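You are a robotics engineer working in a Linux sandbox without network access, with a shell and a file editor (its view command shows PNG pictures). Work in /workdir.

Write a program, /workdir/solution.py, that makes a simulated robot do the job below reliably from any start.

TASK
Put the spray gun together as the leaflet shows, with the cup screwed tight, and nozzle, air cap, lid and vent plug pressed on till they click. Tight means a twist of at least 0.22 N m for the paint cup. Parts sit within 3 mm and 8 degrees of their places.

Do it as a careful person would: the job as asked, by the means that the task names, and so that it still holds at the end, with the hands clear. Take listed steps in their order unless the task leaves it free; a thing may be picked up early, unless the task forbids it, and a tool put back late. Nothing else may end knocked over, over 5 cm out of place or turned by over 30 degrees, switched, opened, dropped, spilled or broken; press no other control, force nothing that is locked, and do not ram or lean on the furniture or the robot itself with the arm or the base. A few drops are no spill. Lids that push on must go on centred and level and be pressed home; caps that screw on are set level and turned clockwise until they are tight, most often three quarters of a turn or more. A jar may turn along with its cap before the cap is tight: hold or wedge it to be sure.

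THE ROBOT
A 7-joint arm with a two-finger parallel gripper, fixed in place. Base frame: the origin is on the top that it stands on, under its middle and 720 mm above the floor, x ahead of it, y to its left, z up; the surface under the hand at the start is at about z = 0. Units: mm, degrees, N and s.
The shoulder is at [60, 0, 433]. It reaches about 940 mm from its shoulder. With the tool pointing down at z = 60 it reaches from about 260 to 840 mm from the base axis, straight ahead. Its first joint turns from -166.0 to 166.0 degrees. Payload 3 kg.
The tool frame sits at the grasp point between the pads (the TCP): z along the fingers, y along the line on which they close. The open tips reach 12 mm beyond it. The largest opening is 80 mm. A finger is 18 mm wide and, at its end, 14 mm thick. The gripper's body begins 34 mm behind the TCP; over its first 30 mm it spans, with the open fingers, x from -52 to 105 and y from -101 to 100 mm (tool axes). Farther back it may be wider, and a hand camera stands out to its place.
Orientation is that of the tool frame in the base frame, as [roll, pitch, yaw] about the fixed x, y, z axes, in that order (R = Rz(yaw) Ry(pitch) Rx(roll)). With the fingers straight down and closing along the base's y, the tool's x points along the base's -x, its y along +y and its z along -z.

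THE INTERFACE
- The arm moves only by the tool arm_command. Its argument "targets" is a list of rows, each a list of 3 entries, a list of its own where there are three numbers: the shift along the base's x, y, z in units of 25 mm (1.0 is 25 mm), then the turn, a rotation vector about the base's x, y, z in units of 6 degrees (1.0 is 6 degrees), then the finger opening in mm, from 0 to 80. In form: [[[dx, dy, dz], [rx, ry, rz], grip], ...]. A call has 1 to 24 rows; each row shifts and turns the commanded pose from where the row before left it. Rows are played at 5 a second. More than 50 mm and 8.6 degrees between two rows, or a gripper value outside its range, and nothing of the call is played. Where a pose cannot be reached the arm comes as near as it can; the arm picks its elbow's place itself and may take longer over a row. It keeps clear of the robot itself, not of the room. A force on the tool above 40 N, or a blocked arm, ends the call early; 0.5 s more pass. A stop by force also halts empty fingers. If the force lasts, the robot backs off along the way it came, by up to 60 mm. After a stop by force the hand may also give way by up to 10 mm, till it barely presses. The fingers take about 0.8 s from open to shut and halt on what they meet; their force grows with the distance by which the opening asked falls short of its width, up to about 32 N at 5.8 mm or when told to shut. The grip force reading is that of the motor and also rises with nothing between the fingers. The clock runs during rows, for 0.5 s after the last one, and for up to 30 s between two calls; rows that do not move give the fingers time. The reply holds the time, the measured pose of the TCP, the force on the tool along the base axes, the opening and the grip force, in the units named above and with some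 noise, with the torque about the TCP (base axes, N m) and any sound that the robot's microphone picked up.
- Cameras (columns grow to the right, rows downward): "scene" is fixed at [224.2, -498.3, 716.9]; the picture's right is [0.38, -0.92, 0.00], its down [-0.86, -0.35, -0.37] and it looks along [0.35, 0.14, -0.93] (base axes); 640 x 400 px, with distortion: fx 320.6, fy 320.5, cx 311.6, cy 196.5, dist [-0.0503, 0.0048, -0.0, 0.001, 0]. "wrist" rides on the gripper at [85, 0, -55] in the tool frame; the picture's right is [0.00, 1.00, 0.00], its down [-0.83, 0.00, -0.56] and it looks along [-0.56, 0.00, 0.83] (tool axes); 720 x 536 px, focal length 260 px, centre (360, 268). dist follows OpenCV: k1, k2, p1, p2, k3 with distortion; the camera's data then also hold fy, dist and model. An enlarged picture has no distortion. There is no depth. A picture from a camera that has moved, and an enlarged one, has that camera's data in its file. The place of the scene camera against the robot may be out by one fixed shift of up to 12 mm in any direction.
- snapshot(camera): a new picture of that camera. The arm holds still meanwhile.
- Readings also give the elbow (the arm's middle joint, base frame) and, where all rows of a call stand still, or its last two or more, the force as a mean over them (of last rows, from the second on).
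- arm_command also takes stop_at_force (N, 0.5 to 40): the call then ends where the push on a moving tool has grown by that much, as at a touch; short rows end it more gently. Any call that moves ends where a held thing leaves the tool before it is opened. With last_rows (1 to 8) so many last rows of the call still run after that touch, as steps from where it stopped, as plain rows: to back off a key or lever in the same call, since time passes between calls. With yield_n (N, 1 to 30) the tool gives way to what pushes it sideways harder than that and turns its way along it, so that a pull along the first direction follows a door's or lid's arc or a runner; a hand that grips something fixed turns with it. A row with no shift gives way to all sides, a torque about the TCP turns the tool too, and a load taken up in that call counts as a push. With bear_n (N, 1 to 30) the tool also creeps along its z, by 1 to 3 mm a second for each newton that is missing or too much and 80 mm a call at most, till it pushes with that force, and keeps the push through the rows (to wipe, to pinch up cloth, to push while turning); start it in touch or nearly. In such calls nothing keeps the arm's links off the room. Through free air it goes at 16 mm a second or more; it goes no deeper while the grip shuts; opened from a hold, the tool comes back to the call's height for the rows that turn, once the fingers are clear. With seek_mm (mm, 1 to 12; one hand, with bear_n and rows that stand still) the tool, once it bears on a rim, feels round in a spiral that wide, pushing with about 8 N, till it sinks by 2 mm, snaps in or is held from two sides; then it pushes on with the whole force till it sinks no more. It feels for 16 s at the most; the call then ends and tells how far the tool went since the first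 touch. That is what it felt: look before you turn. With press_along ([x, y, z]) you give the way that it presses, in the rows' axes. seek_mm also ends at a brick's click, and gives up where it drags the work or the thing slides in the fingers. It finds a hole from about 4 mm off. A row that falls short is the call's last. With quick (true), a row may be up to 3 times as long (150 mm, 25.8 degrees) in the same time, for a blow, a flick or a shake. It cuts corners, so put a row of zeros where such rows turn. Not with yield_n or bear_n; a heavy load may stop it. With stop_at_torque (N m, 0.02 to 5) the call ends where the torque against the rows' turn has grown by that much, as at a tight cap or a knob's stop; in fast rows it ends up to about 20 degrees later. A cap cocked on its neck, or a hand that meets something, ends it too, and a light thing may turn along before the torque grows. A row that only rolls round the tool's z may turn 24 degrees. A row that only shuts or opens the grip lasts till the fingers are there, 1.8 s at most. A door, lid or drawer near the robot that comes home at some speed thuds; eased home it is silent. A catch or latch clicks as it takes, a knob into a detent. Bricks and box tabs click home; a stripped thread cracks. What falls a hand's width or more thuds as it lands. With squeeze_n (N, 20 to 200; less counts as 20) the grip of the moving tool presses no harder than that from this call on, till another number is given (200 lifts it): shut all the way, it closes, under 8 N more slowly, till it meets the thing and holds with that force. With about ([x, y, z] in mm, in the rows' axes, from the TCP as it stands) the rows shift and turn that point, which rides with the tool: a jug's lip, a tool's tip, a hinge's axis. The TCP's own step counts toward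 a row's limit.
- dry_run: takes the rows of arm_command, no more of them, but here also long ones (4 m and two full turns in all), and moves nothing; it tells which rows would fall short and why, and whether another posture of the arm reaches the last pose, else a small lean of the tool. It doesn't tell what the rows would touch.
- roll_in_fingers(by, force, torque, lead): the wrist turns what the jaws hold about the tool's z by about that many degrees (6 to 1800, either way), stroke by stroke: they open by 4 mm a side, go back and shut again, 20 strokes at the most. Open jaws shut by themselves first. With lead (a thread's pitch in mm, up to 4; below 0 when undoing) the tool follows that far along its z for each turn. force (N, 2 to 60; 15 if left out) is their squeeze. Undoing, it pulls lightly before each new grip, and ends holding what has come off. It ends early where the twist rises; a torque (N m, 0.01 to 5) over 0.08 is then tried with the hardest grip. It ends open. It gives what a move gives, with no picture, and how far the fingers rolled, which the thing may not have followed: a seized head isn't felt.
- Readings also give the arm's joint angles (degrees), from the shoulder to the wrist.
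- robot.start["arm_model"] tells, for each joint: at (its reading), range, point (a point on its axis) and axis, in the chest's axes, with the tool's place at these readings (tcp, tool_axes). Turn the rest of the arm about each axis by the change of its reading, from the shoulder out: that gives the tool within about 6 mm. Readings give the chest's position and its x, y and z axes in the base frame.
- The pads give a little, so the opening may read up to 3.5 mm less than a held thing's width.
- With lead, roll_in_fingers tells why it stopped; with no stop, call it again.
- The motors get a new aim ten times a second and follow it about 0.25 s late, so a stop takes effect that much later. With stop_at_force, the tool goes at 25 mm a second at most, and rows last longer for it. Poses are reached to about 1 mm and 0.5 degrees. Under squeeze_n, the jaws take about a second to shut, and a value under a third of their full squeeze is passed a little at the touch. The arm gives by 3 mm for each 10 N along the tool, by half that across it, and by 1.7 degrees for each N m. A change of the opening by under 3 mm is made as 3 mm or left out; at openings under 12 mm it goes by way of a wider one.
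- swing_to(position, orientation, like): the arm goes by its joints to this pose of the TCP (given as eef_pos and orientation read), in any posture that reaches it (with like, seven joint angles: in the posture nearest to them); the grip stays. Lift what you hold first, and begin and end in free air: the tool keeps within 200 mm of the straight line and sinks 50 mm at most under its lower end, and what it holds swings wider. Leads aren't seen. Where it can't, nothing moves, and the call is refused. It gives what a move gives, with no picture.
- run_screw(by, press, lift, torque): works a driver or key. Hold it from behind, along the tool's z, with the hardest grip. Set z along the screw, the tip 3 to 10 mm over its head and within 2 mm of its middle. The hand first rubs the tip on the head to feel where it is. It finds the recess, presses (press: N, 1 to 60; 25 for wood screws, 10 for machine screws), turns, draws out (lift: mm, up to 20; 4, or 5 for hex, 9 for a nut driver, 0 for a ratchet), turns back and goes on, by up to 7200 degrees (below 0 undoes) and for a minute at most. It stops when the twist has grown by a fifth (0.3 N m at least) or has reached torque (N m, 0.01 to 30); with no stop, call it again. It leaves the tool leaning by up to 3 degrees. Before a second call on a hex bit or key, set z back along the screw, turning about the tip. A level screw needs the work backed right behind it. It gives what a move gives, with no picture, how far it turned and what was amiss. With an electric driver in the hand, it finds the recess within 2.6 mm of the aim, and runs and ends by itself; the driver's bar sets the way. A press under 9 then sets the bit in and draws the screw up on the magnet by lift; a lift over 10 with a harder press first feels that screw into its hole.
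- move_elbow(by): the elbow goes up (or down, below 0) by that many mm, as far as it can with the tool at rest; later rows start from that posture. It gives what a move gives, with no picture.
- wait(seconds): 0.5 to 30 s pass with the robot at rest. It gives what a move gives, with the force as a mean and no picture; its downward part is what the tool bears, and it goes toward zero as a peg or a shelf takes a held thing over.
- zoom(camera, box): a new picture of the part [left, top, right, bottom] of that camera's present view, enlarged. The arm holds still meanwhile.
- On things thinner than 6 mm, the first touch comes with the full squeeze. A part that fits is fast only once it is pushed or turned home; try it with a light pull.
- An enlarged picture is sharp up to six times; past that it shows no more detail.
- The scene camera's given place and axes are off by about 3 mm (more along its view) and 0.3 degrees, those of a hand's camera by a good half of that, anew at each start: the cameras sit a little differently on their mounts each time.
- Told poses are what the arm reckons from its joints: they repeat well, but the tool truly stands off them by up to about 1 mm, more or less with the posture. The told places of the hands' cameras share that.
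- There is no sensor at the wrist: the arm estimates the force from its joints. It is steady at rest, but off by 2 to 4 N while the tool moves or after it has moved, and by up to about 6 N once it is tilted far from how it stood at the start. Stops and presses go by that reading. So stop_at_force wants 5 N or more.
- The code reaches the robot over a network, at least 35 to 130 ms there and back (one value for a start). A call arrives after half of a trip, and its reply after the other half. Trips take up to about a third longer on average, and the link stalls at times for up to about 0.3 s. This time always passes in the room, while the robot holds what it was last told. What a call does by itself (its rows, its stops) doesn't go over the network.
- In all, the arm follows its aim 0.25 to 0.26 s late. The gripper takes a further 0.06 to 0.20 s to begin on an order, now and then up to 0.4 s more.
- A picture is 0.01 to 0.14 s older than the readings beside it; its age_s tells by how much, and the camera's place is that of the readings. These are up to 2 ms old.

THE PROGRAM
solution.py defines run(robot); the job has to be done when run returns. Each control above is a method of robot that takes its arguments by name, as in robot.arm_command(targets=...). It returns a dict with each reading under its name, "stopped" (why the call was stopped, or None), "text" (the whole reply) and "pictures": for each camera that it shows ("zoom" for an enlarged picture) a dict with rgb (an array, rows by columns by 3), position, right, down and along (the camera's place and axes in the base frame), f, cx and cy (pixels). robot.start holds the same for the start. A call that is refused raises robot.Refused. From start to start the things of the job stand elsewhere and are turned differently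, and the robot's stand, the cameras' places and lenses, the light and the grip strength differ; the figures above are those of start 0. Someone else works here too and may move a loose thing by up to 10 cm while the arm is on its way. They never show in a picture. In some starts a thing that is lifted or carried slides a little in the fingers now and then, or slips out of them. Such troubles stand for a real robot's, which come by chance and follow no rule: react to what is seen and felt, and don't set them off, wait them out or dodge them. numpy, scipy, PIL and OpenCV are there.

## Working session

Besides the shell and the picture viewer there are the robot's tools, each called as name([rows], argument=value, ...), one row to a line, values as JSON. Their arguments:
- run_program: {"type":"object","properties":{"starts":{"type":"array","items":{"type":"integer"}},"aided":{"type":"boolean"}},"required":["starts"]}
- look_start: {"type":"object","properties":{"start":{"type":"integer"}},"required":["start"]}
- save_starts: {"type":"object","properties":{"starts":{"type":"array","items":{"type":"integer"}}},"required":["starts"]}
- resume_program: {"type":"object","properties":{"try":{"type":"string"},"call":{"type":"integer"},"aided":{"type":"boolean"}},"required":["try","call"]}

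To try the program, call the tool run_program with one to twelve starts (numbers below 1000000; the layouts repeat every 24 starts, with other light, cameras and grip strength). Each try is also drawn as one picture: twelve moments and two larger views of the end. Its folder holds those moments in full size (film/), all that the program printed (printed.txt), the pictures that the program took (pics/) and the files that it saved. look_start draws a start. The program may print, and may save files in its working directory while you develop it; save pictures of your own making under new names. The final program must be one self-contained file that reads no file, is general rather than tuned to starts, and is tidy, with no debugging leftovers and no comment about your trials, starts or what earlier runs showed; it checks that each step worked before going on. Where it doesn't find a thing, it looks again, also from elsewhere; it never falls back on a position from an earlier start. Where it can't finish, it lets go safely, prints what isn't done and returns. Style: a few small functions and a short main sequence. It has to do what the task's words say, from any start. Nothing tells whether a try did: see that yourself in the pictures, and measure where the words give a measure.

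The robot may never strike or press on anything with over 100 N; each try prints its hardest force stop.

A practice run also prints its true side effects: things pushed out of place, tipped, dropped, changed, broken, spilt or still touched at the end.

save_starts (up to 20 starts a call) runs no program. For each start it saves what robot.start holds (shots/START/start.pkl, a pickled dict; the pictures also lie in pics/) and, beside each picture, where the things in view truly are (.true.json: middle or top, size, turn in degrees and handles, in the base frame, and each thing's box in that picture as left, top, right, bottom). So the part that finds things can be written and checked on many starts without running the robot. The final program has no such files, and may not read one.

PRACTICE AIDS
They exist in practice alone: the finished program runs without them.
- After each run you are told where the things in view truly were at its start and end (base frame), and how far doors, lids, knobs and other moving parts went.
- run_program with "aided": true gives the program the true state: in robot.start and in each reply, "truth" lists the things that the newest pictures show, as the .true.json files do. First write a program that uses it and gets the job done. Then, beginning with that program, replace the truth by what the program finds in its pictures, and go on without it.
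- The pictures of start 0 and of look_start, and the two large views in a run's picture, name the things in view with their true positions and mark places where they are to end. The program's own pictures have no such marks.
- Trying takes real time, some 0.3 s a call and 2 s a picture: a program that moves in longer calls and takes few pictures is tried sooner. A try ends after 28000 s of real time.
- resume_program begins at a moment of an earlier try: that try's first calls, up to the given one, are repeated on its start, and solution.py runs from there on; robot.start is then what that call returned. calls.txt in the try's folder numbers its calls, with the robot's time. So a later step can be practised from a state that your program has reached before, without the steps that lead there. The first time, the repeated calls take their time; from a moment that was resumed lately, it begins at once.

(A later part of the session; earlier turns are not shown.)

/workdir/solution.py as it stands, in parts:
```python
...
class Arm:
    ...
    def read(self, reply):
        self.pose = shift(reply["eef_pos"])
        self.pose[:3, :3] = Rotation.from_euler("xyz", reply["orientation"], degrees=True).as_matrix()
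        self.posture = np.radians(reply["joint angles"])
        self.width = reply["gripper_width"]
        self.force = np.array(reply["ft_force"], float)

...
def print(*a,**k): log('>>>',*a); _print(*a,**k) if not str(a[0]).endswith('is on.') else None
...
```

```bash
cd /workdir; dev/build.sh; cat src/35_picture.py src/36_shapes.py src/37_models.py; python3 -m pyflakes solution.py 2>&1 | head; python3 - <<'E'
import ast,re
s=open('/workdir/solution.py').read(); t=ast.parse(s)
names=set()
for n in ast.walk(t):
    if isinstance(n,(ast.FunctionDef,ast.ClassDef)): names.add(n.name)
for n in t.body:
    if isinstance(n,ast.Assign):
        for x in ast.walk(n.targets[0]):
            if isinstance(x,ast.Name): names.add(x.id)
    if isinstance(n,(ast.Import,ast.ImportFrom)):
        for a in n.names: names.add(a.asname or a.name)
for n in ast.walk(t):
    if isinstance(n,ast.Attribute) and isinstance(n.ctx,ast.Store): names.add(n.attr)
print('unused',[n for n in names if len(re.findall(r'\b'+n+r'\b',s))<2])
L=s.splitlines(); print(len(L),'lines; >120:',sum(len(l)>120 for l in L),' >125:',sum(len(l)>125 for l in L))
print(sorted([(n.end_lineno-n.lineno+1,n.name) for n in ast.walk(t) if isinstance(n,ast.FunctionDef)])[::-1][:12])
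E
```

```text
# ---------------------------------------------------------------- pictures

TABLE_COLOUR = np.array([192.0, 176.0, 136.0])


def hand_blocks(tool, opening):
    """The parts of the hand that its camera sees."""
    blocks = [box(tool, (-22, -105, -100), (22, 105, -33))]
    for side in (BASE, spin(Z, 180)):
        finger = tool @ side @ shift((0, opening / 2, 0))
        blocks += [box(finger, (-9.4, -0.3, -7.6), (9.4, 15.5, 12.4)),
                   box(finger @ shift((0, 9, -7)) @ spin(X, 25), (-11.5, -1, -40), (11.5, 11, 4))]
    return blocks


class Picture:
    """A picture without distortion, and the camera that took it."""

    def __init__(self, shot):
        self.rgb, self.f, self.centre = np.ascontiguousarray(shot["rgb"]), shot["f"], np.array([shot["cx"], shot["cy"]])
        self.pose = frame(shot["position"], shot["along"], np.array(shot["right"]))
        self.tool, self.opening, self.table_colour = None, 0.0, TABLE_COLOUR
        if "dist" in shot:
            lens = np.array([[self.f, 0, shot["cx"]], [0, self.f, shot["cy"]], [0, 0, 1]])
            self.rgb = cv2.undistort(self.rgb, lens, np.array(shot["dist"], float))

    @property
    def eye(self):
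        return self.pose[:3, 3]

    def project(self, points):
        seen = local(self.pose, points)
        return self.f * seen[..., :2] / np.maximum(seen[..., 2:], 1.0) + self.centre

    def rays(self, pixels):
        flat = (np.asarray(pixels, float) - self.centre) / self.f
        return unit(np.concatenate([flat, np.ones_like(flat[..., :1])], -1) @ self.pose[:3, :3].T)

    def at_height(self, pixels, z):
        rays = self.rays(pixels)
        return self.eye + rays * (z - self.eye[2]) / np.minimum(rays[..., 2:], -1e-3)

    @cached_property
    def smooth(self):
        return cv2.GaussianBlur(16 * np.sqrt(self.rgb.astype(np.float32) + 4), (0, 0), 1.0)

    def likeness(self, shades, shrink=1.0):
        """How well each pixel obeys the rules of one of the shades, from -1 to 1."""
        small = cv2.resize(cv2.GaussianBlur(self.rgb, (0, 0), 0.7), None, fx=1 / shrink, fy=1 / shrink, interpolation=cv2.INTER_AREA)
        red, green, blue = np.moveaxis(np.log((small + 8.0) / (self.table_colour + 8.0)), 2, 0)
        tones = np.dstack([red - green, blue - green, green, np.ones_like(green)])
        return np.max([(tones @ np.transpose(rules)).min(2) for rules in shades], 0).clip(-1, 1).astype(np.float32)

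    def hidden(self, points, covers=()):
        """Which points lie behind the robot's own hand or behind one of the blocks."""
        return shadowed(self.eye, points, list(covers) + ([] if self.tool is None else hand_blocks(self.tool, self.opening)))

    def shows(self, points, covers=()):
        return self.holds(self.project(points), 12) & ~self.hidden(points, covers)

    def holds(self, pixels, border=2):
        return ((pixels > border) & (pixels < np.array(self.rgb.shape[1::-1]) - 1 - border)).all(-1)


# ---------------------------------------------------------------- shapes, and fitting them to pictures

class Lathe:
    """A solid of revolution about the z axis of its pose, given by the (radius, height) corners of its outline."""

    CELL = 0.1

    def __init__(self, outline, pose=BASE):
        self.outline, self.pose = np.array(outline, float), pose
        self.low = self.outline[:, 1].min() - 1
        corners = (self.outline - [0, self.low]) / self.CELL
        self.section = np.zeros(corners.max(0).astype(int)[::-1] + 10, np.uint8)
        cv2.fillPoly(self.section, [corners.round().astype(np.int32)], 1)
        self.section = cv2.erode(self.section, np.ones((5, 5), np.uint8)) > 0

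    def at(self, pose):
        other = copy(self)
        other.pose = pose @ self.pose
        return other

    def contains(self, points):
        p = local(self.pose, points)
        rows = np.clip((p[..., 2] - self.low) / self.CELL, 0, self.section.shape[0] - 1).astype(int)
        columns = np.minimum(np.hypot(p[..., 0], p[..., 1]) / self.CELL, self.section.shape[1] - 1).astype(int)
        return self.section[rows, columns]

    def surface(self, spacing):
        """Points all over it."""
        rings = np.vstack([np.linspace(a, b, int(norm(b - a) / spacing) + 2) for a, b in zip(self.outline, self.outline[1:])])
        angles = [np.linspace(0, 2 * np.pi, int(2 * np.pi * radius / spacing) + 2) for radius, _ in rings]
        return carry(self.pose, np.vstack([np.column_stack([radius * np.cos(a), radius * np.sin(a), 0 * a + height])
                                           for (radius, height), a in zip(rings, angles)]))

    def edges(self, eye):
        """Points on the circles at the corners and on the limbs seen from the eye, and their tangents."""
        x, y, z = local(self.pose, eye)
        points, tangents = [], []
        for radius, height in self.outline[self.outline[:, 0] > 0]:
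            angles = np.linspace(0, 2 * np.pi, 12 + 4 * int(radius / 1.3), endpoint=False)
            points.append(np.column_stack([radius * np.cos(angles), radius * np.sin(angles), 0 * angles + height]))
            tangents.append(np.column_stack([-np.sin(angles), np.cos(angles), 0 * angles]))
        for (r0, h0), (r1, h1) in zip(self.outline, self.outline[1:]):
            cosine = (r0 + (r1 - r0) * (z - h0) / (h1 - h0)) / np.hypot(x, y) if h1 - h0 > 1.7 else 1
            if abs(cosine) < 1:
                for angle in np.arctan2(y, x) + np.array([-1, 1]) * np.arccos(cosine):
                    ends = np.array([[r * np.cos(angle), r * np.sin(angle), h] for r, h in ((r0, h0), (r1, h1))])
                    points.append(np.linspace(*ends, int((h1 - h0) / 1.3) + 2)[1:-1])
                    tangents.append(np.tile(unit(ends[1] - ends[0]), (len(points[-1]), 1)))
        return carry(self.pose, np.vstack(points)), np.vstack(tangents) @ self.pose[:3, :3].T


class Shape:
    """A rigid thing: lathes and straight edges that can be seen, and blocks and screens (lathes) that only hide them."""

    def __init__(self, lathes=(), lines=(), blocks=(), screens=()):
        self.lathes, self.lines, self.blocks, self.screens = lathes, np.array(lines, float), blocks, screens
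        self.middle = carry(lathes[0].pose, Z * lathes[0].outline[:, 1].mean()) if lathes else self.lines.mean((0, 1))

    def contains(self, points):
        inside = np.zeros(points.shape[:-1], bool)
        for lathe in (*self.lathes, *self.screens):
            inside |= lathe.contains(points)
        for block in self.blocks:
            inside |= block_distance(block, points.reshape(-1, 3)).reshape(inside.shape) < 0
        return inside

    def in_sight(self, points, eye):
        """Which points of its surface the eye can see."""
        sight = points[:, None] + unit(eye - points)[:, None] * np.cumsum(np.linspace(0.3, 3.0, 60))[:, None]
        return ~self.contains(sight).any(1)

    def edges(self, eye):
        """The points and tangents of the edges that the eye can see."""
        found = [lathe.edges(eye) for lathe in self.lathes]
        found += [(np.linspace(a, b, 10), np.tile(unit(b - a), (10, 1))) for a, b in self.lines]
        points, tangents = (np.vstack(column) for column in zip(*found))
        seen = self.in_sight(points, eye)
        return points[seen], tangents[seen]


def edge_evidence(picture, shape, pose, reach, covers):
    """Look across each visible edge of the shape for steps in colour, up to reach mm away.

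    Gives how each edge point moves across its edge with the pose, and the offsets (mm) and strengths of the steps.
    """
    points, tangents = shape.edges(local(pose, picture.eye))
    points, tangents = carry(pose, points), tangents @ pose[:3, :3].T
    pixels = picture.project(points)
    run = picture.project(points + 0.1 * tangents) - pixels
    scale = picture.f / norm(points - picture.eye)
    keep = picture.holds(pixels, 4) & (norm(run) > 0.03 * scale) & ~picture.hidden(points, covers)
    points, pixels, run, scale = points[keep], pixels[keep], unit(run[keep]), scale[keep]
    if not len(points):
        return np.zeros((0, 6)), np.zeros((0, 3)), np.zeros((0, 3)), scale
    across = run[:, ::-1] * [1, -1]
    half = int(reach * scale.mean()) + 4
    spots = (pixels[:, None, None] + np.arange(-half, half + 1)[:, None, None] * across[:, None, None]
             + np.linspace(-1, 1, 5)[:, None] * np.clip(0.4 * scale, 1, 3)[:, None, None, None] * run[:, None, None])
    spots = spots.reshape(len(points), -1, 2).astype(np.float32)
    colours = cv2.remap(picture.smooth, spots, None, cv2.INTER_LINEAR, borderMode=cv2.BORDER_REPLICATE)
    colours = colours.reshape(len(points), -1, 5, 3).mean(2)
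    steps = norm(colours[:, 2:] - colours[:, :-2])
    before, here, after = steps[:, :-2], steps[:, 1:-1], steps[:, 2:]
    peaks = np.where((here > before) & (here >= after), here, 0)
    offsets = np.arange(2 - half, half - 1) + 0.5 * (after - before) / np.maximum(2 * here - before - after, 1e-6)
    best = np.argsort(-peaks, axis=1)[:, :3]
    offsets, peaks = np.take_along_axis(offsets, best, 1), np.take_along_axis(peaks, best, 1)
    slopes = np.column_stack([((picture.project(points + 0.1 * axis) - pixels) * across).sum(1) for axis in (X, Y, Z)])
    slopes /= 0.1 * scale[:, None]
    slopes = np.hstack([slopes, np.radians(np.cross(points - pose[:3, 3], slopes))])
    return slopes, offsets / scale[:, None], peaks ** 2 / (peaks ** 2 + 8.0 ** 2), scale


def fit(shape, guess, pictures, slack, reach=3.0, covers=(), size_doubt=0.03, axes=BASE):
    """The pose near the guess at which the shape's edges lie on those in the pictures, and the share that do.

    slack is how far the guess may be off: along the x, y, z of axes in mm, then about them in degrees. In each
    picture the shape may seem larger or smaller by size_doubt, so that its size says little about its distance.
    """
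    sights = np.array([carry(guess, shape.middle) - picture.eye for picture in pictures]) * size_doubt
    prior = block_diag(*(axes[:3, :3] / np.square(part) @ axes[:3, :3].T for part in (slack[:3], slack[3:])), np.eye(len(pictures)))
    pose, sizes, share = guess, np.zeros(len(pictures)), 0.0
    for width in reach * np.array([1, 0.6, 0.35, 0.2, 0.1]):
        evidence = [edge_evidence(picture, shape, shift(size * sight) @ pose, max(1.5 * width, 0.8), covers)
                    for picture, size, sight in zip(pictures, sizes, sights)]
        slopes, offsets, strengths, scales = (np.concatenate(column) for column in zip(*evidence))
        if len(slopes) < 12:
            return pose, 0.0
        own_picture = np.repeat(np.eye(len(pictures)), [len(found[0]) for found in evidence], axis=0)
        slopes = np.hstack([slopes, own_picture * (slopes[:, :3] @ sights.T)])
        sigma = np.maximum(0.5 * width, np.hypot(0.12, 0.6 / scales))[:, None]
        gone, step = np.concatenate([*difference(guess, pose), sizes]), np.zeros(len(prior))
        for _ in range(5):
            votes = strengths * np.exp(-0.5 * ((offsets - (slopes @ step)[:, None]) / sigma) ** 2)
            weights = votes / (votes.sum(1, keepdims=True) + 0.15) / sigma ** 2 / 10
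            step = np.linalg.solve(slopes.T * weights.sum(1) @ slopes + prior,
                                   slopes.T @ (weights * offsets).sum(1) - prior @ gone)
        pose, sizes = moved(pose, step[:3], step[3:6]), sizes + step[6:]
        misses = (offsets - (slopes @ step)[:, None]) / np.hypot(0.25, 0.8 / scales)[:, None]
        share = (strengths * np.exp(-0.5 * misses ** 2)).max(1).mean()
    return pose, share


# ---------------------------------------------------------------- the gun and the finger pads

# The gun's frame: origin on the table under the inlet, x along the barrel to the nose, z up.
BARREL = frame((0, 0, 125), X, Y)
GUN = Shape(
    [Lathe([(0, -97.5), (6.9, -97.5), (7.9, -96.5), (7.9, -77.5), (10.8, -77.5), (11.8, -76.5), (11.8, 30.7),
            (17.3, 30.7), (17.3, 37.5), (13.45, 37.5), (13.45, 44.9), (12.45, 45.9), (6.3, 45.9), (5.25, 44.9),
            (5.25, 37.8), (0, 37.8)], BARREL),
     Lathe([(0, 125), (13.75, 125), (13.75, 146.3), (9.4, 146.3), (9.4, 158.6), (7.9, 160.1), (6.1, 160.1),
            (6.1, 140), (0, 140)])],
    blocks=[rod(BASE, (23.5, 0, 125), (29.5, 0, 125), 21.5), rod(BASE, (-47, 0, 125), (-47, -26, 125), 7.5),
            box(BASE, (-92, -3.5, 150), (-58, 3.5, 162)), box(BASE, (-68, -3.5, 135), (-58, 3.5, 162)),
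            box(BASE, (-72, -11, 60), (-42, 11, 118))])

# The edges of one dark finger pad that the hand camera sees, with y from the pad's face.
PAD_EDGES = np.array([[(8.77, 1.2, 9.3), (8.77, 7.5, 9.3)], [(8.77, 1, -5.64), (8.77, 7.5, -5.64)],
                      [(-8.77, 0.7, -5.64), (-8.77, 7, -5.64)], [(8.77, 9.29, 8), (8.77, 9.29, -4)],
                      [(7, 8.17, -5.64), (-6, 8.17, -5.64)], [(-8.77, -0.05, -4.5), (-8.77, -0.05, 0)]])


def mount_from_pads(picture):
    """The true place of the camera on the tool, from a picture of the two pads, and how well they fit."""
    pad = PAD_EDGES + [0, picture.opening / 2, 0]
    tool, picture.tool = picture.tool, None
    seen, share = fit(Shape(lines=np.vstack([pad, pad * [1, -1, 1]])), tool, [picture], (3, 3, 3, 0.17, 0.17, 0.17), 7, size_doubt=0)
    picture.tool = tool
    return inverse(seen) @ picture.pose, share


python3.13: No module named pyflakes
unused []
2105 lines; >120: 39  >125: 19
[(37, 'ways_to_take'), (31, 'press_home'), (31, 'edge_evidence'), (29, 'look_on_gun'), (28, 'fit'), (26, 'ways_to_push'), (25, 'postures_for'), (24, 'put_on'), (24, 'feel_in'), (24, 'colour_matches'), (23, 'route'), (22, 'survey')]
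```

```bash
cd /workdir; grep -n '.\{121,\}' src/*.py | sed 's/^src\/\([0-9]*\)_[a-z]*\.py/\1/'; grep -n "PAD_EDGES\|LEAFLET_SLOPE\|spin(X, -27)\|self.force\|\.force" src/*.py | cut -c1-110
```

```text
20:113:    """The room to leave round the links: more with the wrist bent back, where a swing may end far from the posture asked."""
35:49:        small = cv2.resize(cv2.GaussianBlur(self.rgb, (0, 0), 0.7), None, fx=1 / shrink, fy=1 / shrink, interpolation=cv2.INTER_AREA)
35:56:        return shadowed(self.eye, points, list(covers) + ([] if self.tool is None else hand_blocks(self.tool, self.opening)))
36:29:        rings = np.vstack([np.linspace(a, b, int(norm(b - a) / spacing) + 2) for a, b in zip(self.outline, self.outline[1:])])
36:53:    """A rigid thing: lathes and straight edges that can be seen, and blocks and screens (lathes) that only hide them."""
36:121:    prior = block_diag(*(axes[:3, :3] / np.square(part) @ axes[:3, :3].T for part in (slack[:3], slack[3:])), np.eye(len(pictures)))
37:25:    seen, share = fit(Shape(lines=np.vstack([pad, pad * [1, -1, 1]])), tool, [picture], (3, 3, 3, 0.17, 0.17, 0.17), 7, size_doubt=0)
38:28:        room.things.update(gun=gun_blocks(gun), fixtures=self.fixtures, wall=[box(gun, (-2000, 435, 0), (2000, 900, 2000))])
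39:49:        rings = {(h, radius) for low, high, radius in self.slices for h in np.linspace(low, high, int((high - low) / 12) + 2)}
39:86:    (0, 57, 90, 137), (8, 18.6, 9.4), (-90, 60), Seat(BARREL @ upright(38.2), 8, 8, 5.6, 3), Press(18.65, 14), clicks=True)
39:89:    (0, 90, 147), (1, 25, 17.2), (-90, 15), Seat(BARREL @ upright(38), 26, 8, 3.8, 0), Press(35, 14), clicks=True, horns=True)
39:115:              blocks=[box(side, (9.5, -2.8, 26), (14.5, 2.8, 33.6)) for side in (BASE, spin(Z, 180))], screens=CAP.shape.lathes)
40:105:        return bool(self.line(shift(most * unit(direction)) @ self.aim, step=max(0.75, most / 23.9), stop_at_force=force))
40:174:            turns += [(cost + norm(turn) / 150, index, turn) for turn in (short, short - 360 * unit(short)) if norm(turn) < 250]
45:32:    columns, rows = np.minimum((pixels[picture.holds(pixels)] + 0.5) / shrink, np.array(seen.shape[::-1]) - 1).astype(int).T
45:107:    shrink = max(1.0, picture.f / norm(picture.at_height(np.array(picture.rgb.shape[1::-1]) / 2, 110) - picture.eye) / 0.5)
45:120:        if match.score > matches[0].score - 0.15 and len(tried) < 9 and not any(alike(match.pose, other.pose) for other in tried):
45:146:    poses = [spin(Z, angle) @ part.lying(tilt) for tilt in part.tilts for angle in range(0, 360 if tilt % 180 else 1, 15)]
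50:47:    poses = [shift(spot + Z) @ spin(Z, yaw) @ part.lying(tilt) @ spin(Z, roll) for yaw in range(0, 360, 30) for roll in (0, 180)]
50:84:    ways = np.stack([backed(tools, distance) for distance in (0, 5, 10, 16, 24, 33)] + [shift(LIFT * Z) @ tools, hovering(tools)], 1)
50:88:    carried = np.array([room.tool_gap(way[-2:], part.balls(helds[k]), [part.name]).min() for k, way in zip(picked, ways)])
50:119:                  for cost, turned in (poses if standing else askew) for offset in (0, -15, 15, -28, 28) if cost or offset]
50:126:                found.append((cost + abs(lean - part.leans[0]) / 40 + tilt_cost(tool) + 3 * abs(tool[2, 1]), lean, gripped))
50:147:            for total, _, posture in arm.choose([(base + cost, [hovering(tool), backed(tool, 20), tool])], hand_balls(80)):
50:188:    costs = tilt_cost(starts) + 3 * (starts[:, :3, 2] @ way) ** 2 + 2 * np.abs(starts[:, :3, 1] @ way * (starts[:, :3, 1] @ across))
50:203:    return [(costs[k], list(ways[k, [0, 3, 9, 11, 12]])) for k in np.argsort(costs) if fingers[k] > 0.7 and body[k] > 2][:25]
50:214:            found += [(cost - 2 * gain, opening, options[k][1]) for cost, k, _ in arm.choose(options, hand_balls(opening), 2)]
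60:65:        glimpses = sorted((matches[0] for picture in pictures for matches in gun_sightings(picture)), key=lambda seen: -seen.score)
60:70:            found = [confirmed(matches, GUN, picture, (5, 5, 0.5, 0.05, 0.05, 6), 7) for matches in gun_sightings(picture)[:3]]
60:82:    options = [(abs(start) % 90 / 45, [above @ spin(Z, start + turn) for turn in range(-90, 91, 30)]) for start in range(0, 360, 45)]
60:204:    return arm.pose @ shift(pivot + slide @ np.array([along, np.cross(Y, along)])) @ spin(Y, turn) @ shift(-pivot) @ arm.held
65:4:    """The tilts at which to lay a part down: as it lies now, but first, if that is upside down, so that it tips over."""
65:41:    turn = np.degrees(np.arctan2(np.cross(before[:3, 2], after[:3, 2])[2], before[:2, 2] @ after[:2, 2])) if lying else 0.0
65:84:        fingers, body = least_gaps(job.room, np.array([[backed(tool, back) for back in (0, 8, 20)]]), part, plan.opening, part.width)
65:86:                and (part is not CAP or norm(np.cross(seen[:3, 0], expected[:3, 0])) < 0.1) and fingers > 0.2 and body > 0.5):
65:125:    if abs(arm.width - part.width + 0.7) > 3 or abs(arm.held[1, 2]) > 0.12 or lean > part.leans[1] + 9 or arm.offers > 1:
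70:51:        return shift(aside * np.cross(seat[:3, 2], arm.pose[:3, 1])) @ seat @ upright(distance) @ roll @ inverse(arm.held)
70:64:        arm.move(shift(seat[:3, 2] * (part.seat.clear + 4 - local(seat, (arm.pose @ arm.held)[:3, 3])[2])) @ arm.pose, step=5)
70:106:    options = [(0.0, [shift(45 * Z) @ top @ spin(Z, start)] + [top @ spin(Z, start + turn) for turn in range(0, 121, 30)])
src/37_models.py:16:PAD_EDGES = np.array([[(8.77, 1.2, 9.3), (8.77, 7.5, 9.3)], [(8.77, 1, -5.64), (8.77, 7.5,
src/37_models.py:23:    pad = PAD_EDGES + [0, picture.opening / 2, 0]
src/38_bench.py:42:    return [box(foot @ spin(X, -27), (-216, -5, -5), (216, 25, 303)), box(foot, (-216, 120,
src/40_arm.py:34:        self.force = np.array(reply["ft_force"], float)
src/45_finding.py:157:LEAFLET_SLOPE = spin(X, -27)
src/45_finding.py:167:    points = carry(LEAFLET_SLOPE, np.array([edge + 6 * inward, edge - 7 * inward]))
src/60_looking.py:96:    job.room.things["leaflet"] = [box(gun @ shift((0, 90, 0)) @ spin(X, -27), (-330, 0, 0
```

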